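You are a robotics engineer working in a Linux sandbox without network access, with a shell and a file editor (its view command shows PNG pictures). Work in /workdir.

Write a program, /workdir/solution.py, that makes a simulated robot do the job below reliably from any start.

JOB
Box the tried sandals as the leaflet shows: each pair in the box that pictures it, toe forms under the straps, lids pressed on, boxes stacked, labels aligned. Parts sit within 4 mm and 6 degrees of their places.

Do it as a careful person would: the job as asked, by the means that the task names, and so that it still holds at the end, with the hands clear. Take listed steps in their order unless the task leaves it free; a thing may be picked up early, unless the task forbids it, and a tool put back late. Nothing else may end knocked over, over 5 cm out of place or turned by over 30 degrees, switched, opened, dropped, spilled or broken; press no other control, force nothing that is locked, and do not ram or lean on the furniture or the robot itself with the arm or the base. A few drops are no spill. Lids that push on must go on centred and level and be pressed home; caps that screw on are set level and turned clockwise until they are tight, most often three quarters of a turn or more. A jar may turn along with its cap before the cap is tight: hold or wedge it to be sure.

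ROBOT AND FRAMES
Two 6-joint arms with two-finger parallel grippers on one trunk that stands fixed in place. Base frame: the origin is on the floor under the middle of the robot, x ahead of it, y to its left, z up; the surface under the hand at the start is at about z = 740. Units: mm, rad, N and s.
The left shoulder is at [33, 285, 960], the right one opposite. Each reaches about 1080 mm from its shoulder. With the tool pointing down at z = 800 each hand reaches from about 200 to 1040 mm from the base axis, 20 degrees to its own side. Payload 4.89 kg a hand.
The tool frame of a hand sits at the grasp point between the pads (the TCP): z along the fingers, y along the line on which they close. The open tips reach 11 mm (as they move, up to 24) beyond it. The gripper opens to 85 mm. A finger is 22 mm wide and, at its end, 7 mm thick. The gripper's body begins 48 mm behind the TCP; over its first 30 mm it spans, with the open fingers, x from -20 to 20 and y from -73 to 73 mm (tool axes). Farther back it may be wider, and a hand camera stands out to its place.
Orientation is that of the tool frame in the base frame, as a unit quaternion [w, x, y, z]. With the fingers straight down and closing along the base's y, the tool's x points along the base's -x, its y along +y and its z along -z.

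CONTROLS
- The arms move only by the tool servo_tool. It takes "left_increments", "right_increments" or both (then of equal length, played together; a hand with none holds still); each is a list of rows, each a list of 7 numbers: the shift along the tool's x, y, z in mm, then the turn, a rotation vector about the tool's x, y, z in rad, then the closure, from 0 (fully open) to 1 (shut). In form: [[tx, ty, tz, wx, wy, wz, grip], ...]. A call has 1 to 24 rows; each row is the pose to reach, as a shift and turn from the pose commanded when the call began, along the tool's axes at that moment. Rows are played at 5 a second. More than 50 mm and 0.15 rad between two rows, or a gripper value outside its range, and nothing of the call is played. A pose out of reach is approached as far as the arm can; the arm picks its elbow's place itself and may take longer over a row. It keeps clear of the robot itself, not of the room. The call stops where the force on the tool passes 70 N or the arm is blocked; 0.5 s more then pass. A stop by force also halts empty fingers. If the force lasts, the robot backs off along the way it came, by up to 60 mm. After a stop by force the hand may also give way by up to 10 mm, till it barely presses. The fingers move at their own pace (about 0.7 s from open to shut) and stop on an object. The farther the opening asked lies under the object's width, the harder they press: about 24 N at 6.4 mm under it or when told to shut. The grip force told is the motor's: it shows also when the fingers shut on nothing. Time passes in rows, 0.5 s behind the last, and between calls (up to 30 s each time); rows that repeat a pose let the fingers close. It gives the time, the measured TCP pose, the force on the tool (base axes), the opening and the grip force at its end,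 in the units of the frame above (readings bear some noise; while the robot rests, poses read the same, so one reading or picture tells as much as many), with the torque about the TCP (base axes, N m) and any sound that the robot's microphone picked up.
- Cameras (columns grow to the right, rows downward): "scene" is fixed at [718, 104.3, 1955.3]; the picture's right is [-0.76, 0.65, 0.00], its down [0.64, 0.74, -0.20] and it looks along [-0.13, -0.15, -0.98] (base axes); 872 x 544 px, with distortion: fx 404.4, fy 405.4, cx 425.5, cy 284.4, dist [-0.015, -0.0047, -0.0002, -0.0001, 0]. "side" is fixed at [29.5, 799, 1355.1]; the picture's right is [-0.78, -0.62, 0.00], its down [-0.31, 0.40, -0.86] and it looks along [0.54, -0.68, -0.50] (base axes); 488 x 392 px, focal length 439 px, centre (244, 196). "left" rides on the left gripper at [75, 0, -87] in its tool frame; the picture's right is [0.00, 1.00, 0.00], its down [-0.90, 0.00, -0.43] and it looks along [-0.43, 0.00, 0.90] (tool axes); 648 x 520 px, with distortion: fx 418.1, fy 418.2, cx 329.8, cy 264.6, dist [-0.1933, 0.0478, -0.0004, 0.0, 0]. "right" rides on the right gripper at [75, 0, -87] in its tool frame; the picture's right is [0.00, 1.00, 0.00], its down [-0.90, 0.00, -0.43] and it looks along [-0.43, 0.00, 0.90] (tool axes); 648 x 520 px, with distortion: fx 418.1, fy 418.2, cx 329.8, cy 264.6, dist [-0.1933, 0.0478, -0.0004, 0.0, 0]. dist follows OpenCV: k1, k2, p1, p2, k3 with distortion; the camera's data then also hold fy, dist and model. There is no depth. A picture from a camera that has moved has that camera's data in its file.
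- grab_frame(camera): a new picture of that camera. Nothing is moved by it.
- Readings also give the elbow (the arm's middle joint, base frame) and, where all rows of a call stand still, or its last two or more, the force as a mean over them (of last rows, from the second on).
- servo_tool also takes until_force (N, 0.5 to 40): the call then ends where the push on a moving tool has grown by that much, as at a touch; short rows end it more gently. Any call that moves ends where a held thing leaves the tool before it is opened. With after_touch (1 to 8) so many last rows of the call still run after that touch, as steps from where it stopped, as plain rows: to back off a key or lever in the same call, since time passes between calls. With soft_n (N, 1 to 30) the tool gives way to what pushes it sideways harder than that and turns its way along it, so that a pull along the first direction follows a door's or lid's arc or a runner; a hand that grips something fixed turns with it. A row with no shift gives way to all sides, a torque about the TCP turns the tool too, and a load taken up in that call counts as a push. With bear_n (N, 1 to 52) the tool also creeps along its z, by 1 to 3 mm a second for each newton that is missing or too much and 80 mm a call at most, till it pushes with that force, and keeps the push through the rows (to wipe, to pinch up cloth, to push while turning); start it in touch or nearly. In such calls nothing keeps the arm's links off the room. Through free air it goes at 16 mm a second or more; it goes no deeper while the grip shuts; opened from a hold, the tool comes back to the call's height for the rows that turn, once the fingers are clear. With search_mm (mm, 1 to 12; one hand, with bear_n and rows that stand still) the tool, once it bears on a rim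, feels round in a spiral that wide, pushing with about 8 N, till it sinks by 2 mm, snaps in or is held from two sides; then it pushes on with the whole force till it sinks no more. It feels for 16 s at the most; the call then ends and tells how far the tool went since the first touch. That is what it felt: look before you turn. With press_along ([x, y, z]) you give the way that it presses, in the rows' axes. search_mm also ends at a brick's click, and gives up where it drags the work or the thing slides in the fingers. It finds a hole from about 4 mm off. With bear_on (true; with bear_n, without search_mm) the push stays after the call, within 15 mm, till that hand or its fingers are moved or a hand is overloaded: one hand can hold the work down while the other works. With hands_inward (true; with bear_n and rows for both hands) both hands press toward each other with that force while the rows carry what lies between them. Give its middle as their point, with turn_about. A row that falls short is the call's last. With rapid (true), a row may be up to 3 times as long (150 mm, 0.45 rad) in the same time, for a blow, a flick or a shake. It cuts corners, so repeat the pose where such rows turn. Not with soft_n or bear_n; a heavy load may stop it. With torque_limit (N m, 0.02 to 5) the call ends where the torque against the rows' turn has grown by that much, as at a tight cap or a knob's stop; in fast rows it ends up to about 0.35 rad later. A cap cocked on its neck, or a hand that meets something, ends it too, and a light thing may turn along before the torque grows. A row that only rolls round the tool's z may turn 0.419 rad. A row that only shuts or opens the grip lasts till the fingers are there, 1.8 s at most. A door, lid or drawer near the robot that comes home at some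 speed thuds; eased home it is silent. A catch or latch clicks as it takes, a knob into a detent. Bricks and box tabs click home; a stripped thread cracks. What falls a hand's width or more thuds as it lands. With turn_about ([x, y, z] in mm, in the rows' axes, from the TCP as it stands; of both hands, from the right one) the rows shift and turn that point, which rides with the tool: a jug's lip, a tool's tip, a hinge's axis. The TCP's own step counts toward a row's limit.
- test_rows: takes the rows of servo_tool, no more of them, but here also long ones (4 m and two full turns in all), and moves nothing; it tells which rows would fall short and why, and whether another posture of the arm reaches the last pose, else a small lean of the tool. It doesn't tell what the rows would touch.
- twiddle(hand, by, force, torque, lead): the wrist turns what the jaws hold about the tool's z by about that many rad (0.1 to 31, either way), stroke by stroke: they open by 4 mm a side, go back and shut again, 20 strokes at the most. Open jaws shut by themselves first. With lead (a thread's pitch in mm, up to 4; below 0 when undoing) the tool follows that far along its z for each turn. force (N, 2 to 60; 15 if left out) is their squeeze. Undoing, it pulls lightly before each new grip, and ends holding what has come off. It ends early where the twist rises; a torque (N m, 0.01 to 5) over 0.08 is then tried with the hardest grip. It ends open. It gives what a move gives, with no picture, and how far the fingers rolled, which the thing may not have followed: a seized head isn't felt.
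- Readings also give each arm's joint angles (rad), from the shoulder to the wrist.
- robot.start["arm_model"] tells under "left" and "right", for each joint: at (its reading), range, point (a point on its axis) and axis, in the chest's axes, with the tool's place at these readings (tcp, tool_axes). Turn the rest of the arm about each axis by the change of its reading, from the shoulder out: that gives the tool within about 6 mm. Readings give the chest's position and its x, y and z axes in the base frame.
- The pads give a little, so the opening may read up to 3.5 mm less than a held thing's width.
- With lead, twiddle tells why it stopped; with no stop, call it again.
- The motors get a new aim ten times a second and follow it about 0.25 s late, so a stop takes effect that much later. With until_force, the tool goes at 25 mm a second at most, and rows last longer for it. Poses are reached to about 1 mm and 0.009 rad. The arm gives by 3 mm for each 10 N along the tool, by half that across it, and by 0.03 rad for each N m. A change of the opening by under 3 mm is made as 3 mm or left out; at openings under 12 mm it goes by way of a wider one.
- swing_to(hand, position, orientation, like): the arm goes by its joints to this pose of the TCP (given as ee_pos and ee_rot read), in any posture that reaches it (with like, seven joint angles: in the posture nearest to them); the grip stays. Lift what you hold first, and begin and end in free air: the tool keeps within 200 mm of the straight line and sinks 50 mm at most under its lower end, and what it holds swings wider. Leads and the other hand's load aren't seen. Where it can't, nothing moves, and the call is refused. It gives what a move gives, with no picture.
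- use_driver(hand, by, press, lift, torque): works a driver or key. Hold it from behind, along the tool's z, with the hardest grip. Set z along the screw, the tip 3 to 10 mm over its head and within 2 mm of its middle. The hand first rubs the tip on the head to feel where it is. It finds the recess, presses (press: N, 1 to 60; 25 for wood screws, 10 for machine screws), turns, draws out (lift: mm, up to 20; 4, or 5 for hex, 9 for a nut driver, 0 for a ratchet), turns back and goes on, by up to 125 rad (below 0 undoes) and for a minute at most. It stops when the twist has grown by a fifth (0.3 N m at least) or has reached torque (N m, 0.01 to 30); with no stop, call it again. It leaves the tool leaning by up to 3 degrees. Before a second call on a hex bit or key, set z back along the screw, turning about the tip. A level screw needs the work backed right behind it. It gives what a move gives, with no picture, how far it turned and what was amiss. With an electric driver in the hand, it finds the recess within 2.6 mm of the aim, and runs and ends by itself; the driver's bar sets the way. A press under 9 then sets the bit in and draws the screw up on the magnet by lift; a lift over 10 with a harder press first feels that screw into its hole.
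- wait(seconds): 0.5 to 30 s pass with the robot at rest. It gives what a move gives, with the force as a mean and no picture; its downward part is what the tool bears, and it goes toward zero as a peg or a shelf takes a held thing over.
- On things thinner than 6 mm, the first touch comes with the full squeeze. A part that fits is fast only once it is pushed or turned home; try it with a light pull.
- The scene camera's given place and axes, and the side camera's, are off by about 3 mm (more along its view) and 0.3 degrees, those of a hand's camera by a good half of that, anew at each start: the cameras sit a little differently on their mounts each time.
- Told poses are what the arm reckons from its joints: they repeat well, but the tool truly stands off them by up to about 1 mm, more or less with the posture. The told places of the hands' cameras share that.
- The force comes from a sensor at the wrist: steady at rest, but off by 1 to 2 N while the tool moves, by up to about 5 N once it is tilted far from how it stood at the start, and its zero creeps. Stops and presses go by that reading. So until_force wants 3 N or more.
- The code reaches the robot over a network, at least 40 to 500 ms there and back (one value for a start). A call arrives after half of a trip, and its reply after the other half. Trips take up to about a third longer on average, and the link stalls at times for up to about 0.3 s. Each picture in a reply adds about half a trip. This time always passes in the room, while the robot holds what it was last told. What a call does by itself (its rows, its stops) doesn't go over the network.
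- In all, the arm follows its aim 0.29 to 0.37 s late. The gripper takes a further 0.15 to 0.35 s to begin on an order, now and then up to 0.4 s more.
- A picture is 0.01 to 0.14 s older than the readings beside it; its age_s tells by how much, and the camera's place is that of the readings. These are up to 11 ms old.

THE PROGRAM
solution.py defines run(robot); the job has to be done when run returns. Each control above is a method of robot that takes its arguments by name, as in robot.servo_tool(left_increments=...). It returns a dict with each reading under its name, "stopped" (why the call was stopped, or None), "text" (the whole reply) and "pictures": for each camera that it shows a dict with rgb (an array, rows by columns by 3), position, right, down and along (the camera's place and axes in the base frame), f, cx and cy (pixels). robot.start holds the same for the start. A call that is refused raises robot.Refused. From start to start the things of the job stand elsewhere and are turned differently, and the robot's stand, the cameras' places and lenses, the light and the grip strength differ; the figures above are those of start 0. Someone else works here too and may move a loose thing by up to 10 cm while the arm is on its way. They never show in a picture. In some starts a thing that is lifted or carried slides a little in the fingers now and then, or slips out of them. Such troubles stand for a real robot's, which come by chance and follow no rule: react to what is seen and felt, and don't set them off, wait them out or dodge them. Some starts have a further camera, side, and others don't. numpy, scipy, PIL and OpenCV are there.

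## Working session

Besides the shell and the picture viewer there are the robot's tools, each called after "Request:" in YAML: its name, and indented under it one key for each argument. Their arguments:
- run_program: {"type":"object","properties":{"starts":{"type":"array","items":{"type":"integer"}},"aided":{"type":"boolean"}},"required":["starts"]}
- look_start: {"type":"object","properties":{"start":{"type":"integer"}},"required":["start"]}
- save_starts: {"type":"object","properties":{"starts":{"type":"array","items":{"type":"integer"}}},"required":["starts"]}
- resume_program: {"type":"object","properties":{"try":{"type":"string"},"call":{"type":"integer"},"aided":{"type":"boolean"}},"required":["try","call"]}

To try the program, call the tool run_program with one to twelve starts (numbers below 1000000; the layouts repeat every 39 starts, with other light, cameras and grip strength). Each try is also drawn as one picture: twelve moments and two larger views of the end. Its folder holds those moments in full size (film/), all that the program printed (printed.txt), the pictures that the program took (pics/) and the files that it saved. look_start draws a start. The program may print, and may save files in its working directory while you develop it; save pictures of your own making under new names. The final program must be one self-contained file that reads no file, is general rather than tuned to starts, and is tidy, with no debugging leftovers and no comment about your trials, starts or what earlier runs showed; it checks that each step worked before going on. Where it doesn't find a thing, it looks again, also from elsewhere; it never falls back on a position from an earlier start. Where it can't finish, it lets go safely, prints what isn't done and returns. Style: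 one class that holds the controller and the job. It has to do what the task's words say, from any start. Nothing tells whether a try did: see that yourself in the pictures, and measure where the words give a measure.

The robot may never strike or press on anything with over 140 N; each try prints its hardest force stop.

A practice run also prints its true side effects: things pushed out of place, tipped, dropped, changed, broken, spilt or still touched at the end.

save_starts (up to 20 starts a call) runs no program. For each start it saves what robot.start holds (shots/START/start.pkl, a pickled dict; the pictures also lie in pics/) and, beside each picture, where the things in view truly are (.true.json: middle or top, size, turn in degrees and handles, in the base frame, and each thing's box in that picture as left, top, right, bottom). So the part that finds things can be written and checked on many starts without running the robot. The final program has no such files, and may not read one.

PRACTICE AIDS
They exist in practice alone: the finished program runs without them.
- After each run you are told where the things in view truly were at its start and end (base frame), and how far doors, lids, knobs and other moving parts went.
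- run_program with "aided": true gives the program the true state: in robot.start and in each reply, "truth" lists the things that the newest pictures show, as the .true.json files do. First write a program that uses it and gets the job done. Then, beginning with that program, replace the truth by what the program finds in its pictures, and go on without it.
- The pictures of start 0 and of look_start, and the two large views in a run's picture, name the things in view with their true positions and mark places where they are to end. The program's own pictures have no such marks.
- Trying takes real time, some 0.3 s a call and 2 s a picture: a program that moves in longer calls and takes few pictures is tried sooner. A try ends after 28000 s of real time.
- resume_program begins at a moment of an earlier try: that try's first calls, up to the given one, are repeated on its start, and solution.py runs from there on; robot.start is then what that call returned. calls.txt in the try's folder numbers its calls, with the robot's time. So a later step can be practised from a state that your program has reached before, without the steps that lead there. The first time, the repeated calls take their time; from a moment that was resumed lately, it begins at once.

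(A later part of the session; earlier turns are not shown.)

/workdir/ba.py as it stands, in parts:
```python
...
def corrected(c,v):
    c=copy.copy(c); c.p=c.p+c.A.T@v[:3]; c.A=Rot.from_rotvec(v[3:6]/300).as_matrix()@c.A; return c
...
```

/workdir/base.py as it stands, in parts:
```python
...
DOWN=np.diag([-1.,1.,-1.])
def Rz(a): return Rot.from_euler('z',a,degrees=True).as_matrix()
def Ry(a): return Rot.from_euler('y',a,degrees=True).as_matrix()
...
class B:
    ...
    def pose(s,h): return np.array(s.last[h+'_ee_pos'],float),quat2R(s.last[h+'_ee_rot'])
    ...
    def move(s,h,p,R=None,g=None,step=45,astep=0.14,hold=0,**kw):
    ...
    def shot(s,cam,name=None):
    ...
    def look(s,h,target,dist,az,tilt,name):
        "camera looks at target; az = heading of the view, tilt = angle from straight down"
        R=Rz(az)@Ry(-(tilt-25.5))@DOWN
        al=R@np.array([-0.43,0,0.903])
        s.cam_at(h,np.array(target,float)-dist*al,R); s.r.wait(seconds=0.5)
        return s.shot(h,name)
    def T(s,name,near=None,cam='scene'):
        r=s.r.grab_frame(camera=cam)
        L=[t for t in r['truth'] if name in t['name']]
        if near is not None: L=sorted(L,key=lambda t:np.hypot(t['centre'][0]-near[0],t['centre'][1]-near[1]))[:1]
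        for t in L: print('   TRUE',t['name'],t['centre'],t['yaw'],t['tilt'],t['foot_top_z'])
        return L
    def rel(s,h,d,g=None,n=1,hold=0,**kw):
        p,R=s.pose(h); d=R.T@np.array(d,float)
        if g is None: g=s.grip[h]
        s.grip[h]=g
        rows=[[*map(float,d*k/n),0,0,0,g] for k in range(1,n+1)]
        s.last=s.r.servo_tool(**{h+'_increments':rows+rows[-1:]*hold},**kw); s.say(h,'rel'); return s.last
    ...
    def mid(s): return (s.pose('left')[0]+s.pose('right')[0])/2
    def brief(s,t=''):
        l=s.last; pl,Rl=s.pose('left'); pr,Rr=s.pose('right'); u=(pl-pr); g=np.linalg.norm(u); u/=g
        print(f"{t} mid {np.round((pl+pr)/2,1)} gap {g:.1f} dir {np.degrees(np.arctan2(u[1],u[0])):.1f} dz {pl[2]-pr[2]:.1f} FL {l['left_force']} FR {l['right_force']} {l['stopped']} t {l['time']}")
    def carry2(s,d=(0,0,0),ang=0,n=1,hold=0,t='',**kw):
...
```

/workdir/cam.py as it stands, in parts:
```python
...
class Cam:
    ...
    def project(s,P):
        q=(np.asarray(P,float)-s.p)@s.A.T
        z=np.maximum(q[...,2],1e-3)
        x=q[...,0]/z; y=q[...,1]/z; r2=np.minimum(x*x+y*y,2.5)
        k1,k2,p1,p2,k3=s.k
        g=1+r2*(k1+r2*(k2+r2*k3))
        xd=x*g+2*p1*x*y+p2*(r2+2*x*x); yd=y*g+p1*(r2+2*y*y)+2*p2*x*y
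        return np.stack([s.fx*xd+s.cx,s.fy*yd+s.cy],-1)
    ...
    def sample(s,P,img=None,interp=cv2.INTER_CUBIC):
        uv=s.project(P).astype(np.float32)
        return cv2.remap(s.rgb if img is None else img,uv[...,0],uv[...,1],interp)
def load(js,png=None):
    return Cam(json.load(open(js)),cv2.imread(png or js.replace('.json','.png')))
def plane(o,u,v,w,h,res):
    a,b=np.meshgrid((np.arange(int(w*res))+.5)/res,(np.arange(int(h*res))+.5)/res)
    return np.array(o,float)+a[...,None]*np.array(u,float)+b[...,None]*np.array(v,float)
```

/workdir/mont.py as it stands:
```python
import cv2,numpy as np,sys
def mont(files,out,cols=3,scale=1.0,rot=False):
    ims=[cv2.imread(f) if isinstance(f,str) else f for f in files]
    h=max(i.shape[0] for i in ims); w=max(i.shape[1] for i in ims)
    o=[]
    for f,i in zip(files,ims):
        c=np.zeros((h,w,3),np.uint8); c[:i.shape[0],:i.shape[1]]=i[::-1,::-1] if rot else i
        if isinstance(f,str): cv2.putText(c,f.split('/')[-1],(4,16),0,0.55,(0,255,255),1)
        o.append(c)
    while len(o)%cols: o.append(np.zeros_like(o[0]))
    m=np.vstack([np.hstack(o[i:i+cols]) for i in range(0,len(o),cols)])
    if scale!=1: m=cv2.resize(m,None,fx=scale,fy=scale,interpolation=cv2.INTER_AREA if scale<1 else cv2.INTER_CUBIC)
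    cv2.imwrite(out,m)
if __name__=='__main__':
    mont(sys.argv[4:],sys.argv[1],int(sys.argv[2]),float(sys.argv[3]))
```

Request:
resume_program:
  try: "runs/010_start2"
  call: 23
  aided: true

```text
start 2: the program ran to its end; ended at 62 s after 31 calls; force stops 0; side effects: box coral/cap is still touched; picture: runs/011_start2/film.png
truly, at the start (base frame, mm): coral slide sandal middle [413.0, -439.0, 775.0], turned -3.0 degrees; toe form middle [635.0, 385.0, 758.0], turned 125.0 degrees; coral slide sandal middle [437.0, 221.0, 775.0], turned 177.0 degrees; toe form middle [624.0, -484.0, 758.0], turned -71.0 degrees; lagoon sandal box middle [440.0, -163.0, 797.0], turned -90.0 degrees; teal cross-strap sandal middle [437.0, 357.0, 774.0], turned 172.0 degrees; toe form middle [796.0, 353.0, 758.0], turned -87.0 degrees; teal cross-strap sandal middle [437.0, -330.0, 774.0], turned 3.0 degrees; toe form middle [774.0, -455.0, 758.0], turned 153.0 degrees; navy box lid middle [712.0, 117.0, 763.0], turned -180.0 degrees; navy box lid middle [712.0, -227.0, 763.0], turned -180.0 degrees; coral sandal box middle [440.0, 53.0, 797.0], turned -90.0 degrees; returns board middle [540.0, -55.0, 744.0], turned -90.0 degrees; number one cube middle [580.0, -584.0, 754.0], turned -88.0 degrees; number nine cube middle [642.0, -584.0, 754.0], turned -89.0 degrees; number three cube middle [704.0, -584.0, 754.0], turned -92.0 degrees
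truly, at the end (base frame, mm): coral slide sandal middle [413.0, -439.0, 775.0], turned -3.0 degrees; toe form middle [635.0, 385.0, 758.0], turned 125.0 degrees; coral slide sandal middle [437.0, 221.0, 775.0], turned 177.0 degrees; toe form middle [624.0, -484.0, 758.0], turned -71.0 degrees; lagoon sandal box middle [440.0, -163.0, 797.0], turned -90.0 degrees; teal cross-strap sandal middle [437.0, 357.0, 774.0], turned 172.0 degrees; toe form middle [796.0, 353.0, 758.0], turned -87.0 degrees; teal cross-strap sandal middle [437.0, -330.0, 774.0], turned 3.0 degrees; toe form middle [774.0, -455.0, 758.0], turned 153.0 degrees; navy box lid middle [440.0, 53.0, 833.0], turned -90.0 degrees; navy box lid middle [712.0, -227.0, 763.0], turned -180.0 degrees; returns board middle [540.0, -55.0, 744.0], turned -90.0 degrees; coral sandal box middle [440.0, 53.0, 797.0], turned -90.0 degrees; boxing leaflet middle [925.0, -101.0, 873.0], turned -90.0 degrees; display board middle [665.0, -60.0, 487.0], turned -90.0 degrees; shoe rest middle [624.0, 265.0, 511.0], turned -180.0 degrees
 mid [440.3  52.8 875.9] gap 327.8 dir 179.8 dz -1.4 FL [-11.8, 0.2, 0.9] FR [11.6, 1.0, 0.7] None t 42.5
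   TRUE navy box lid [440.0, 52.0, 866.0] -90.0 1 [850.0, 881.0]
 mid [440.3  52.6 873.2] gap 327.8 dir 179.8 dz -2.3 FL [-12.9, -0.4, 0.5] FR [12.4, 0.7, 0.5] None t 44.3
   TRUE navy box lid [440.0, 52.0, 863.0] -90.0 1 [847.0, 879.0]
 mid [440.2  52.4 870. ] gap 328.1 dir 179.8 dz -1.9 FL [-11.6, -0.2, 0.3] FR [11.5, 0.5, 0.8] None t 45.9
   TRUE navy box lid [440.0, 52.0, 860.0] -90.0 1 [844.0, 875.0]
 mid [440.4  52.6 866.7] gap 327.9 dir 179.8 dz -2.4 FL [-13.0, -0.2, 0.4] FR [12.1, 0.1, 0.3] None t 47.5
   TRUE navy box lid [440.0, 52.0, 856.0] -90.0 1 [841.0, 872.0]
 mid [440.6  52.6 863.9] gap 328.0 dir 179.8 dz -2.0 FL [-12.4, -0.1, 0.1] FR [12.1, 0.4, -0.3] None t 49.0
   TRUE navy box lid [440.0, 52.0, 854.0] -90.0 1 [838.0, 869.0]
 mid [440.6  52.6 861.2] gap 327.9 dir 180.0 dz -1.5 FL [-12.5, 0.3, 0.2] FR [12.0, 0.6, 0.1] None t 50.6
   TRUE navy box lid [440.0, 52.0, 851.0] -90.0 1 [835.0, 867.0]
 mid [440.3  52.4 858.2] gap 327.8 dir 179.9 dz -2.6 FL [-11.7, 0.7, 0.3] FR [11.6, 0.0, 0.0] None t 52.2
   TRUE navy box lid [440.0, 52.0, 848.0] -90.0 1 [832.0, 864.0]
 mid [440.4  52.4 855. ] gap 327.9 dir -180.0 dz -2.6 FL [-12.4, 0.6, 0.6] FR [12.2, 0.0, 0.0] None t 53.7
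   TRUE navy box lid [440.0, 52.0, 845.0] -90.0 1 [829.0, 861.0]
 mid [440.2  52.4 852. ] gap 327.9 dir 180.0 dz -2.2 FL [-11.8, 0.2, 0.5] FR [11.5, 0.0, 0.0] None t 55.3
   TRUE navy box lid [440.0, 52.0, 842.0] -90.0 1 [826.0, 858.0]
 mid [440.4  52.6 849.1] gap 328.1 dir 179.9 dz -2.4 FL [-12.3, 0.8, 0.8] FR [12.3, 0.1, 0.4] None t 56.9
   TRUE navy box lid [440.0, 52.0, 839.0] -90.0 1 [823.0, 855.0]
 mid [440.4  52.6 846.2] gap 328.0 dir 179.9 dz -2.3 FL [-11.8, 0.2, 0.5] FR [11.4, 0.1, 0.6] None t 58.5
   TRUE navy box lid [440.0, 52.0, 836.0] -90.0 1 [820.0, 852.0]
 mid [440.6  52.9 843.8] gap 328.1 dir 179.9 dz -0.9 FL [-13.2, 0.4, 2.0] FR [12.0, 0.6, 0.8] None t 60.1
   TRUE navy box lid [440.0, 53.0, 834.0] -90.0 0 [819.0, 848.0]
 mid [440.8  53.  842.9] gap 328.0 dir 179.9 dz -1.0 FL [-13.6, 1.1, 6.7] FR [11.6, 1.0, 4.2] None t 61.6
   TRUE navy box lid [440.0, 53.0, 833.0] -90.0 0 [819.0, 847.0]
['time: 61.6']
   TRUE navy box lid [440.0, 53.0, 833.0] -90.0 0 [819.0, 847.0]
```

```bash
cd /workdir; cat >> base.py <<'EOF'
    def extra(s):
        print([l for l in s.last['text'].split('\n') if not l.startswith(('left_','right_','chest','time','left joints','right joints'))])
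    def two(s,dl,dr,g=None,n=1,hold=0,t='',**kw):
        a={}
        for h,d in(('left',dl),('right',dr)):
            p,R=s.pose(h)
            if g is not None: s.grip[h]=g
            rows=[[*map(float,R.T@np.array(d,float)*k/n),0,0,0,s.grip[h]] for k in range(1,n+1)]
            a[h+'_increments']=rows+rows[-1:]*hold
        s.last=s.r.servo_tool(**a,**kw); s.brief(t); return s.last
EOF
cat base.py > solution.py; cat >> solution.py <<'EOF'
def run(robot):
    b=B(robot); b.grip={'left':.2,'right':.2}
    H=dict(hands_inward=True,bear_n=12)
    b.two((-10,0,0),(10,0,0),n=2)
    b.two((0,0,45),(0,0,45),n=2)
    b.two((35,0,0),(-35,0,0),g=1.0,n=4,hold=2)
    b.two((0,0,-30),(0,0,-30),n=6,until_force=4); b.T('lid',(440,53))
    for f in (10,20,30,45):
        b.two((0,0,0),(0,0,0),hold=8,bear_n=f); b.extra(); b.T('lid',(440,53))
    b.two((0,0,30),(0,0,30),n=3); b.T('lid',(440,53))
    b.two((-35,0,0),(35,0,0),g=.2,n=4,hold=2)
    z=b.mid()[2]
    b.two((0,0,843-z),(0,0,843-z),n=4)
    b.carry2(hold=10,**H)
    b.carry2((0,0,15),n=6,hold=3,**H); b.extra(); b.T('lid',(440,53)); b.T('box',(440,53))
EOF
```

```text
(no output)
```

Request:
resume_program:
  try: "runs/011_start2"
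  call: 54
  aided: true

```text
start 2: the program ran to its end; ended at 88 s after 21 calls; force stops 0; side effects: box coral/cap is still touched; picture: runs/012_start2/film.png
truly, at the start (base frame, mm): coral slide sandal middle [413.0, -439.0, 775.0], turned -3.0 degrees; toe form middle [635.0, 385.0, 758.0], turned 125.0 degrees; coral slide sandal middle [437.0, 221.0, 775.0], turned 177.0 degrees; toe form middle [624.0, -484.0, 758.0], turned -71.0 degrees; lagoon sandal box middle [440.0, -163.0, 797.0], turned -90.0 degrees; teal cross-strap sandal middle [437.0, 357.0, 774.0], turned 172.0 degrees; toe form middle [796.0, 353.0, 758.0], turned -87.0 degrees; teal cross-strap sandal middle [437.0, -330.0, 774.0], turned 3.0 degrees; toe form middle [774.0, -455.0, 758.0], turned 153.0 degrees; navy box lid middle [712.0, 117.0, 763.0], turned -180.0 degrees; navy box lid middle [712.0, -227.0, 763.0], turned -180.0 degrees; coral sandal box middle [440.0, 53.0, 797.0], turned -90.0 degrees; returns board middle [540.0, -55.0, 744.0], turned -90.0 degrees; number one cube middle [580.0, -584.0, 754.0], turned -88.0 degrees; number nine cube middle [642.0, -584.0, 754.0], turned -89.0 degrees; number three cube middle [704.0, -584.0, 754.0], turned -92.0 degrees
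truly, at the end (base frame, mm): coral slide sandal middle [413.0, -439.0, 775.0], turned -3.0 degrees; toe form middle [635.0, 385.0, 758.0], turned 125.0 degrees; coral slide sandal middle [437.0, 221.0, 775.0], turned 177.0 degrees; toe form middle [624.0, -484.0, 758.0], turned -71.0 degrees; lagoon sandal box middle [440.0, -163.0, 797.0], turned -90.0 degrees; teal cross-strap sandal middle [437.0, 357.0, 774.0], turned 172.0 degrees; toe form middle [796.0, 353.0, 758.0], turned -87.0 degrees; teal cross-strap sandal middle [437.0, -330.0, 774.0], turned 3.0 degrees; toe form middle [774.0, -455.0, 758.0], turned 153.0 degrees; navy box lid middle [441.0, 53.0, 848.0], turned -90.0 degrees; navy box lid middle [712.0, -227.0, 763.0], turned -180.0 degrees; returns board middle [540.0, -55.0, 744.0], turned -90.0 degrees; coral sandal box middle [441.0, 53.0, 811.0], turned -90.0 degrees; boxing leaflet middle [925.0, -101.0, 873.0], turned -90.0 degrees; display board middle [665.0, -60.0, 487.0], turned -90.0 degrees; shoe rest middle [624.0, 265.0, 511.0], turned -180.0 degrees
 mid [440.5  52.9 839.6] gap 340.2 dir -179.9 dz 1.1 FL [0.5, -0.5, 0.5] FR [-0.4, 1.0, 0.6] None t 63.1
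 mid [440.3  52.8 885.1] gap 340.6 dir -179.9 dz 0.8 FL [-0.3, 0.1, 0.2] FR [-0.4, 0.7, 0.2] None t 64.2
 mid [440.2  53.  885.2] gap 270.5 dir 179.9 dz 0.8 FL [-0.1, 0.4, 0.1] FR [-0.1, 0.2, -0.1] None t 66.1
 mid [440.2  52.8 871. ] gap 270.9 dir -180.0 dz -0.1 FL [0.4, -0.2, 2.2] FR [-0.4, 0.4, 0.7] stopped in row 5 (right hand): the force on the tool changed by as much as was asked; the commanded pose now lies on the row's line, as far along as the tool got t 67.6
   TRUE navy box lid [440.0, 53.0, 833.0] -90.0 0 [819.0, 847.0]
 mid [440.4  52.8 870.7] gap 270.9 dir -179.9 dz -0.2 FL [-0.8, 1.8, 11.3] FR [-2.1, -0.9, 10.4] None t 70.2
[]
   TRUE navy box lid [441.0, 53.0, 833.0] -90.0 0 [819.0, 847.0]
 mid [440.6  52.8 870.6] gap 271.1 dir -179.8 dz -0.1 FL [-1.9, 3.3, 19.5] FR [-3.3, -2.2, 19.0] None t 72.8
[]
   TRUE navy box lid [441.0, 53.0, 833.0] -90.0 0 [819.0, 847.0]
 mid [441.   52.6 870.4] gap 271.0 dir -179.7 dz -0.3 FL [-2.9, 4.7, 29.4] FR [-2.3, -3.1, 30.5] None t 75.4
[]
   TRUE navy box lid [441.0, 53.0, 833.0] -90.0 0 [819.0, 847.0]
 mid [441.4  52.6 870.2] gap 271.0 dir -179.5 dz -0.3 FL [-1.9, 5.8, 44.8] FR [-4.4, -5.0, 44.6] None t 78.0
[]
   TRUE navy box lid [442.0, 53.0, 833.0] -90.0 0 [819.0, 847.0]
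 mid [440.6  52.8 880.1] gap 270.5 dir -179.7 dz 4.6 FL [0.0, 0.1, -0.3] FR [0.0, -0.3, 0.0] None t 79.3
   TRUE navy box lid [442.0, 53.0, 833.0] -90.0 0 [819.0, 847.0]
 mid [440.5  52.6 880.4] gap 340.6 dir -179.8 dz 4.3 FL [0.0, -0.2, 0.0] FR [-0.2, 0.5, 0.5] None t 81.3
 mid [440.6  52.5 843.3] gap 340.9 dir -179.8 dz 4.6 FL [0.0, -0.1, 0.5] FR [0.1, 0.7, 1.1] None t 82.8
 mid [440.6  52.3 843.6] gap 327.9 dir -180.0 dz 4.1 FL [-11.9, 0.7, 2.7] FR [12.1, 0.2, 0.0] None t 85.7
 mid [441.3  52.4 858. ] gap 327.8 dir 180.0 dz 3.0 FL [-13.3, 0.6, -0.8] FR [12.8, -0.2, -0.9] None t 88.2
[]
   TRUE navy box lid [441.0, 52.0, 847.0] -90.0 0 [833.0, 862.0]
   TRUE navy box lid [441.0, 52.0, 847.0] -90.0 0 [833.0, 862.0]
```

```bash
cd /workdir; cat base.py > solution.py; cat >> solution.py <<'EOF'
def run(robot):
    b=B(robot); b.grip={'left':.2,'right':.2}
    H=dict(hands_inward=True,bear_n=12)
    b.carry2((0,0,15),n=6,hold=3,**H); b.extra(); b.T('lid',(440,53)); b.T('sandal box',(440,53))
    b.carry2((0,0,-15),n=6,hold=3,**H); b.extra(); b.T('lid',(440,53)); b.T('sandal box',(440,53))
    b.carry2((0,0,-3),n=2,hold=3,**H); b.extra(); b.T('lid',(440,53)); b.T('sandal box',(440,53))
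    b.carry2((0,0,15),n=6,hold=3,**H); b.extra(); b.T('lid',(440,53)); b.T('sandal box',(440,53))
EOF
```

```text
(no output)
```

Request:
resume_program:
  try: "runs/011_start2"
  call: 54
  aided: true

```text
start 2: the program ran to its end; ended at 73 s after 12 calls; force stops 0; side effects: box coral/cap is still touched; picture: runs/013_start2/film.png
truly, at the start (base frame, mm): coral slide sandal middle [413.0, -439.0, 775.0], turned -3.0 degrees; toe form middle [635.0, 385.0, 758.0], turned 125.0 degrees; coral slide sandal middle [437.0, 221.0, 775.0], turned 177.0 degrees; toe form middle [624.0, -484.0, 758.0], turned -71.0 degrees; lagoon sandal box middle [440.0, -163.0, 797.0], turned -90.0 degrees; teal cross-strap sandal middle [437.0, 357.0, 774.0], turned 172.0 degrees; toe form middle [796.0, 353.0, 758.0], turned -87.0 degrees; teal cross-strap sandal middle [437.0, -330.0, 774.0], turned 3.0 degrees; toe form middle [774.0, -455.0, 758.0], turned 153.0 degrees; navy box lid middle [712.0, 117.0, 763.0], turned -180.0 degrees; navy box lid middle [712.0, -227.0, 763.0], turned -180.0 degrees; coral sandal box middle [440.0, 53.0, 797.0], turned -90.0 degrees; returns board middle [540.0, -55.0, 744.0], turned -90.0 degrees; number one cube middle [580.0, -584.0, 754.0], turned -88.0 degrees; number nine cube middle [642.0, -584.0, 754.0], turned -89.0 degrees; number three cube middle [704.0, -584.0, 754.0], turned -92.0 degrees
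truly, at the end (base frame, mm): coral slide sandal middle [413.0, -439.0, 775.0], turned -3.0 degrees; toe form middle [635.0, 385.0, 758.0], turned 125.0 degrees; coral slide sandal middle [437.0, 221.0, 775.0], turned 177.0 degrees; toe form middle [624.0, -484.0, 758.0], turned -71.0 degrees; lagoon sandal box middle [440.0, -163.0, 797.0], turned -90.0 degrees; teal cross-strap sandal middle [437.0, 357.0, 774.0], turned 172.0 degrees; toe form middle [796.0, 353.0, 758.0], turned -87.0 degrees; teal cross-strap sandal middle [437.0, -330.0, 774.0], turned 3.0 degrees; toe form middle [774.0, -455.0, 758.0], turned 153.0 degrees; navy box lid middle [440.0, 53.0, 846.0], turned -90.0 degrees; navy box lid middle [712.0, -227.0, 763.0], turned -180.0 degrees; returns board middle [540.0, -55.0, 744.0], turned -90.0 degrees; coral sandal box middle [440.0, 53.0, 810.0], turned -90.0 degrees; boxing leaflet middle [925.0, -101.0, 873.0], turned -90.0 degrees; display board middle [665.0, -60.0, 487.0], turned -90.0 degrees; shoe rest middle [624.0, 265.0, 511.0], turned -180.0 degrees
 mid [440.7  52.6 854.6] gap 328.0 dir 179.9 dz -1.1 FL [-10.4, -0.1, -1.3] FR [10.2, 0.4, -0.1] None t 64.5
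[]
   TRUE navy box lid [440.0, 52.0, 845.0] -90.0 0 [831.0, 859.0]
   TRUE coral sandal box [440.0, 53.0, 809.0] -90.0 0 [761.0, 857.0]
 mid [440.4  53.  842.6] gap 328.0 dir 179.9 dz -1.5 FL [-10.7, 1.5, 5.3] FR [10.9, 0.4, 5.4] None t 67.2
[]
   TRUE navy box lid [440.0, 53.0, 833.0] -90.0 0 [819.0, 847.0]
   TRUE coral sandal box [440.0, 53.0, 797.0] -90.0 0 [749.0, 845.0]
 mid [440.2  52.7 839. ] gap 327.9 dir -180.0 dz -2.3 FL [-12.6, 0.1, 4.0] FR [8.3, -0.5, 5.5] None t 69.7
[]
   TRUE navy box lid [440.0, 53.0, 833.0] -90.0 0 [819.0, 847.0]
   TRUE coral sandal box [440.0, 53.0, 797.0] -90.0 0 [749.0, 845.0]
 mid [440.4  53.  852. ] gap 327.8 dir 179.9 dz -1.1 FL [-12.3, 0.0, -1.4] FR [12.0, 0.4, -0.9] None t 72.3
[]
   TRUE navy box lid [440.0, 53.0, 846.0] -90.0 0 [831.0, 860.0]
   TRUE coral sandal box [440.0, 53.0, 810.0] -90.0 0 [761.0, 858.0]
```

```bash
cd /workdir
ls runs/006_start2/*.png; python - <<'EOF'
import sys; sys.path.insert(0,'.')
from cam import *; from mont import mont
import json
ims=[]
for h in('right','left'):
  for k in range(3):
    f=f'runs/006_start2/{h}_f{k}.json'
    c=load(f); d=json.load(open(f))
    T=[t for t in d['truth'] if 'toe' in t['name']]
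    T.sort(key=lambda t:np.linalg.norm(c.project(t['centre'])-[324,260]))
    u,v=c.project(T[0]['centre']).astype(int); print(T[0],np.linalg.norm(c.p-T[0]['centre']))
    im=cv2.copyMakeBorder(c.rgb,100,100,100,100,0)[v:v+200,u:u+200]
    ims.append(cv2.resize(im,None,fx=2,fy=2,interpolation=cv2.INTER_CUBIC))
mont(ims,'tmp/a.png',3)
EOF
```

```text
runs/006_start2/box0.png
runs/006_start2/box1.png
runs/006_start2/cL_front.png
runs/006_start2/cL_side.png
runs/006_start2/cL_top0.png
runs/006_start2/cL_top1.png
runs/006_start2/cL_top2.png
runs/006_start2/cR_front.png
runs/006_start2/cR_side.png
runs/006_start2/cR_top0.png
runs/006_start2/cR_top1.png
runs/006_start2/cR_top2.png
runs/006_start2/film.png
runs/006_start2/left_f0.png
runs/006_start2/left_f1.png
runs/006_start2/left_f2.png
runs/006_start2/left_low.png
runs/006_start2/lid0.png
runs/006_start2/right_f0.png
runs/006_start2/right_f1.png
runs/006_start2/right_f2.png
runs/006_start2/right_low.png
runs/006_start2/tL_front.png
runs/006_start2/tL_side.png
runs/006_start2/tL_top0.png
runs/006_start2/tL_top1.png
runs/006_start2/tL_top2.png
runs/006_start2/tR_front.png
runs/006_start2/tR_side.png
runs/006_start2/tR_top0.png
runs/006_start2/tR_top1.png
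runs/006_start2/tR_top2.png
{'name': 'toe form', 'centre': [624.0, -484.0, 758.0], 'size': [70.0, 40.0, 18.0], 'yaw': -71.0, 'tilt': 0, 'foot_top_z': [749.0, 768.0]} 172.3023215165715
{'name': 'toe form', 'centre': [624.0, -484.0, 758.0], 'size': [70.0, 40.0, 18.0], 'yaw': -71.0, 'tilt': 0, 'foot_top_z': [749.0, 768.0]} 172.42073541195674
{'name': 'toe form', 'centre': [624.0, -484.0, 758.0], 'size': [70.0, 40.0, 18.0], 'yaw': -71.0, 'tilt': 0, 'foot_top_z': [749.0, 768.0]} 171.56625542337864
{'name': 'toe form', 'centre': [635.0, 385.0, 758.0], 'size': [70.0, 40.0, 18.0], 'yaw': 125.0, 'tilt': 0, 'foot_top_z': [749.0, 768.0]} 171.0034210184112
{'name': 'toe form', 'centre': [635.0, 385.0, 758.0], 'size': [70.0, 40.0, 18.0], 'yaw': 125.0, 'tilt': 0, 'foot_top_z': [749.0, 768.0]} 172.04978930530544
{'name': 'toe form', 'centre': [635.0, 385.0, 758.0], 'size': [70.0, 40.0, 18.0], 'yaw': 125.0, 'tilt': 0, 'foot_top_z': [749.0, 768.0]} 171.71051220003974
```

View /workdir/tmp/a.png

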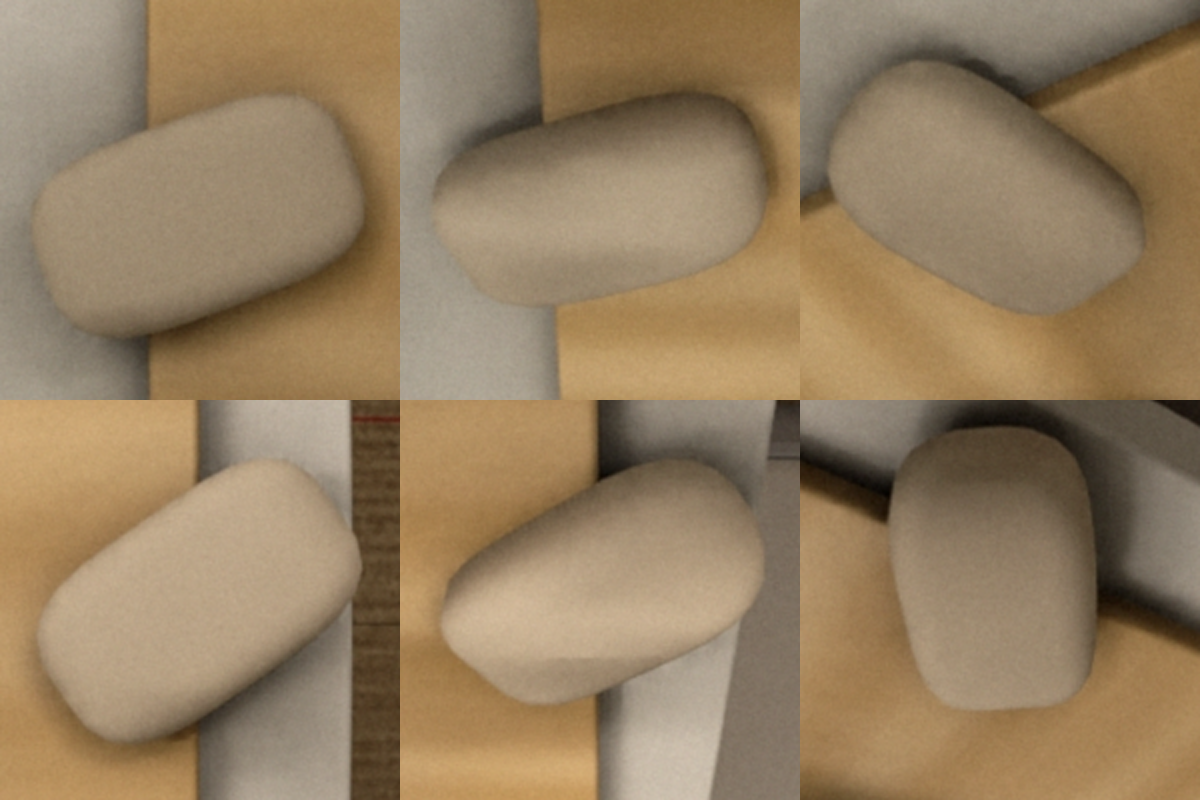

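```bash
cd /workdir; python mont.py tmp/a.png 2 1 runs/006_start2/left_low.png runs/006_start2/right_low.png; cat ba.py | head -80
```

```text
from cam import *
import glob,pickle,copy
from scipy.spatial.transform import Rotation as Rot
from scipy.optimize import least_squares
def corrected(c,v):
    c=copy.copy(c); c.p=c.p+c.A.T@v[:3]; c.A=Rot.from_rotvec(v[3:6]/300).as_matrix()@c.A; return c
def pairs(C,maxn=60):
    sift=cv2.SIFT_create(1500,contrastThreshold=0.015)
    F=[]
    for c in C:
        g=cv2.cvtColor(c.rgb,6); m=np.full(g.shape,255,np.uint8); m[315:,:205]=0; m[315:,455:]=0; m[495:]=0
        k,d=sift.detectAndCompute(g,m); F.append((np.array([q.pt for q in k]),d))
    bf=cv2.BFMatcher(); out=[]
    for i in range(len(C)):
        for j in range(i):
            M=[a for a,b in bf.knnMatch(F[i][1],F[j][1],k=2) if a.distance<0.7*b.distance]
            if len(M)<4: continue
            a=F[i][0][[m.queryIdx for m in M]]; b=F[j][0][[m.trainIdx for m in M]]
            e,P=gap(C[i],C[j],a,b); ok=(np.abs(e)<7)&(P[:,2]>730)&(P[:,2]<900)
            if ok.sum()>=3: out.append((i,j,a[ok][:maxn],b[ok][:maxn]))
    return out
def gap(c1,c2,a,b):
    r1=c1.ray(a); r2=c2.ray(b); n=np.cross(r1,r2); nn=np.linalg.norm(n,axis=1); d=c2.p-c1.p
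    t=np.einsum('ij,ij->i',np.cross(d,r2),n)/nn**2
    return (n@d)/nn, c1.p+r1*t[:,None]
if __name__=='__main__':
    d='runs/006_start2/'; out={}
    for h,pats in (('right',('cR*','tR*','right*')),('left',('cL*','tL*','left*','box*','lid*'))):
        N=[f for p in pats for f in sorted(glob.glob(d+p+'.json'))]
        C=[load(f) for f in N]; PR=pairs(C)
        def res(v):
            CC=[corrected(c,v) for c in C]
            return np.concatenate([gap(CC[i],CC[j],a,b)[0] for i,j,a,b in PR]+[v*0.1])
        r=least_squares(res,np.zeros(6),loss='cauchy',f_scale=0.5)
        print(h,len(PR),len(r.fun),np.round(r.x,2),np.median(np.abs(res(np.zeros(6)))),np.median(np.abs(r.fun)))
        out[h]=r.x
        CC=[corrected(c,r.x) for c in C]
        for i,j,a,b in PR[:0]: print(N[i],N[j],len(a),np.median(gap(CC[i],CC[j],a,b)[0]))
        P=np.concatenate([gap(CC[i],CC[j],a,b)[1][np.abs(gap(CC[i],CC[j],a,b)[0])<0.6] for i,j,a,b in PR if np.linalg.norm(C[i].p-C[j].p)>80])
        print(np.histogram(P[:,2],np.arange(735,805,2))[0])
    pickle.dump(out,open('tmp/cal6.pkl','wb'))
```

View /workdir/tmp/a.png

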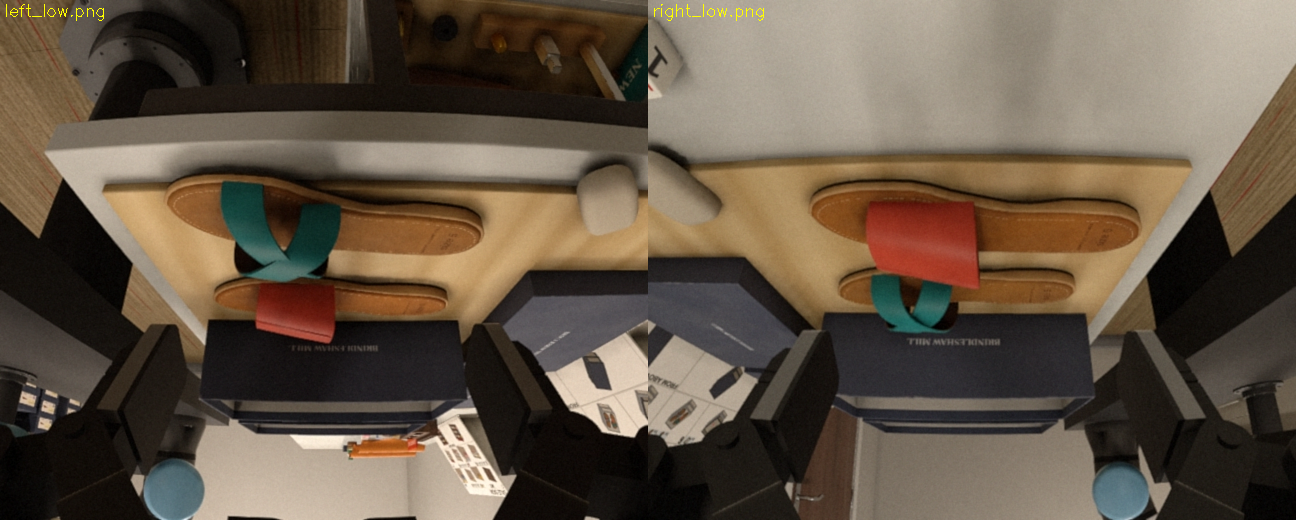

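```bash
cd /workdir; cat base.py > solution.py; cat >> solution.py <<'EOF'
def run(robot):
    b=B(robot)
    R=Rz(19)@DOWN
    b.move('right',[624,-484,850],R,0.0); b.shot('right','p0')
    b.move('right',[624,-484,767.5],R,0.0,step=20); b.shot('right','p1')
    b.rel('right',(0,0,0),g=0.26,hold=3); b.T('toe',(624,-484))
    b.move('right',[624,-484,900],R); b.shot('right','p2'); b.T('toe',(624,-484))
    P=np.array([600,-100,1000.])
    b.move('right',P,Rz(-90)@DOWN)
    b.look('left',P+[0,0,-9],190,-90,88,'s0')
    b.move('right',P,Rz(-45)@DOWN); b.shot('left','s1')
    b.move('right',P,Rz(0)@DOWN); b.shot('left','s2')
    b.move('right',P,Rz(45)@DOWN); b.shot('left','s3')
    b.move('right',P,Rz(-90)@Ry(40)@DOWN); b.shot('left','s4')
    b.move('right',P,Rz(-90)@Ry(-40)@DOWN); b.shot('left','s5')
EOF
```

```text
(no output)
```

Request:
run_program:
  starts: [2]
  aided: true

```text
start 2: the program ran to its end; ended at 29 s after 23 calls; force stops 0; side effects: toe form is still touched; picture: runs/014_start2/film.png
truly, at the start (base frame, mm): coral slide sandal middle [413.0, -439.0, 775.0], turned -3.0 degrees; toe form middle [635.0, 385.0, 758.0], turned 125.0 degrees; coral slide sandal middle [437.0, 221.0, 775.0], turned 177.0 degrees; toe form middle [624.0, -484.0, 758.0], turned -71.0 degrees; lagoon sandal box middle [440.0, -163.0, 797.0], turned -90.0 degrees; teal cross-strap sandal middle [437.0, 357.0, 774.0], turned 172.0 degrees; toe form middle [796.0, 353.0, 758.0], turned -87.0 degrees; teal cross-strap sandal middle [437.0, -330.0, 774.0], turned 3.0 degrees; toe form middle [774.0, -455.0, 758.0], turned 153.0 degrees; navy box lid middle [712.0, 117.0, 763.0], turned -180.0 degrees; navy box lid middle [712.0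, -227.0, 763.0], turned -180.0 degrees; coral sandal box middle [440.0, 53.0, 797.0], turned -90.0 degrees; returns board middle [540.0, -55.0, 744.0], turned -90.0 degrees; number one cube middle [580.0, -584.0, 754.0], turned -88.0 degrees; number nine cube middle [642.0, -584.0, 754.0], turned -89.0 degrees; number three cube middle [704.0, -584.0, 754.0], turned -92.0 degrees
truly, at the end (base frame, mm): coral slide sandal middle [413.0, -439.0, 775.0], turned -3.0 degrees; toe form middle [635.0, 385.0, 758.0], turned 125.0 degrees; coral slide sandal middle [437.0, 221.0, 775.0], turned 177.0 degrees; toe form middle [603.0, -106.0, 1006.0], turned -179.0 degrees; lagoon sandal box middle [440.0, -163.0, 797.0], turned -90.0 degrees; teal cross-strap sandal middle [437.0, 357.0, 774.0], turned 172.0 degrees; toe form middle [796.0, 353.0, 758.0], turned -87.0 degrees; teal cross-strap sandal middle [437.0, -330.0, 774.0], turned 3.0 degrees; toe form middle [774.0, -455.0, 758.0], turned 153.0 degrees; navy box lid middle [712.0, 117.0, 763.0], turned -180.0 degrees; navy box lid middle [712.0, -227.0, 763.0], turned -180.0 degrees; returns board middle [540.0, -55.0, 744.0], turned -90.0 degrees; coral sandal box middle [440.0, 53.0, 797.0], turned -90.0 degrees; boxing leaflet middle [925.0, -101.0, 873.0], turned -90.0 degrees
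move right to [ 624 -484  850] got [ 623.2 -484.8  850.1] err 0.2deg F [-0.4, 0.7, 0.6] T [-0.13, -0.07, 0.01] w 85.2 gf 0.1 stop None t 2.1
move right to [ 624.  -484.   767.5] got [ 623.8 -483.1  767.3] err 0.2deg F [-0.2, 0.1, 0.2] T [-0.01, -0.04, 0.0] w 85.2 gf 0.1 stop None t 3.9
rel right [623.8, -483.1, 767.7] [-0.001, -0.164, 0.986, -0.001] F [-0.8, 0.5, 2.6] T [-0.06, -0.05, 0.0] w 67.9 gf 14.3 stop None t 6.1 {}
   TRUE toe form [624.0, -483.0, 758.0] -71.0 0 [749.0, 768.0]
move right to [ 624 -484  900] got [ 624.2 -484.1  899.2] err 0.3deg F [0.3, 0.5, 0.2] T [-0.08, 0.03, -0.01] w 67.9 gf 14.3 stop None t 7.5
   TRUE toe form [625.0, -484.0, 890.0] -71.0 1 [881.0, 900.0]
move right to [ 600. -100. 1000.] got [ 598.7 -100.1 1000.7] err 0.4deg F [-0.2, 0.8, 0.1] T [-0.1, -0.03, -0.01] w 67.9 gf 14.6 stop None t 11.2
move left to [ 600.   -21.9 1024.1] got [ 600.7  -22.3 1024.4] err 0.3deg F [-0.8, 1.7, -0.3] T [-0.25, -0.02, 0.17] w 85.2 gf 0.1 stop None t 14.7
move right to [ 600. -100. 1000.] got [ 599.9 -100.1  999.5] err 0.3deg F [-0.4, 0.3, 0.4] T [-0.05, -0.06, 0.0] w 67.9 gf 15.1 stop None t 17.8
move right to [ 600. -100. 1000.] got [ 600.1 -100.  1000.3] err 0.4deg F [-0.7, 0.4, 0.0] T [-0.05, -0.1, 0.01] w 67.9 gf 14.6 stop None t 19.8
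move right to [ 600. -100. 1000.] got [ 600.  -100.  1000.3] err 0.2deg F [0.0, 1.3, 0.9] T [-0.18, -0.02, 0.0] w 67.9 gf 14.2 stop None t 21.8
move right to [ 600. -100. 1000.] got [ 599.9 -100.2  999.8] err 0.1deg F [-2.0, 0.4, 0.1] T [-0.04, -0.21, -0.14] w 67.9 gf 14.7 stop None t 26.1
move right to [ 600. -100. 1000.] got [ 603.1 -100.9 1013.5] err 9.0deg F [-2.3, -18.2, 30.9] T [4.22, 0.52, -0.08] w 67.9 gf 14.4 stop None t 28.9
```

```bash
cd /workdir; d=runs/014_start2; python mont.py tmp/a.png 3 0.8 $d/p1.png $d/p2.png $d/s0.png $d/s1.png $d/s2.png $d/s4.png
```

```text
(no output)
```

View /workdir/tmp/a.png

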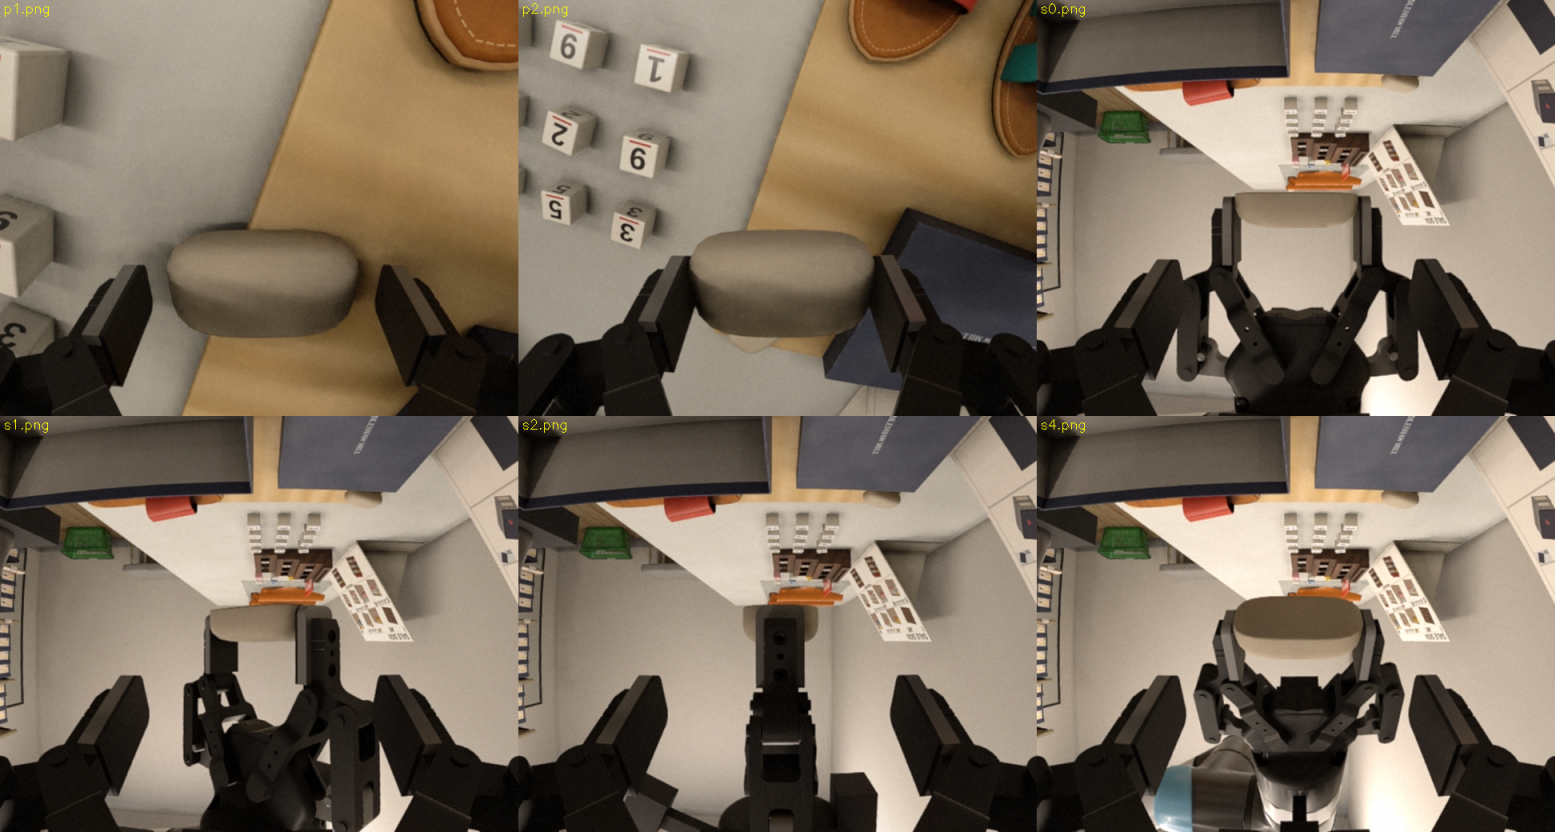

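```bash
cd /workdir; python - <<'EOF'
from cam import *; from mont import mont
import pickle; from ba import corrected
cal=pickle.load(open('tmp/cal6.pkl','rb'))
ims=[]
for n,off in (('s0',11),('s2',0)):
    c=corrected(load(f'runs/014_start2/{n}.json'),cal['left']); d=json.load(open(f'runs/014_start2/{n}.json'))
    p=np.array(d['state']['right_ee_pos'])
    P=plane(p+[-90,off,110],[1,0,0],[0,0,-1],180,140,4)
    im=c.sample(P); im=(255*(im/255.)**0.55).astype(np.uint8)
    for k in range(-90,91,10):
        cv2.line(im,((k+90)*4,0),((k+90)*4,560),(0,255,0) if k==0 else (255,128,0),1)
    for k in range(-30,111,10):
        cv2.line(im,(0,(110-k)*4),(720,(110-k)*4),(0,255,0) if k==0 else (255,128,0),1)
    im0=c.sample(P); im0=(255*(im0/255.)**0.55).astype(np.uint8)
    ims.append(cv2.addWeighted(im,.35,im0,.65,0))
mont(ims,'tmp/a.png',2)
EOF
```

```text
(no output)
```

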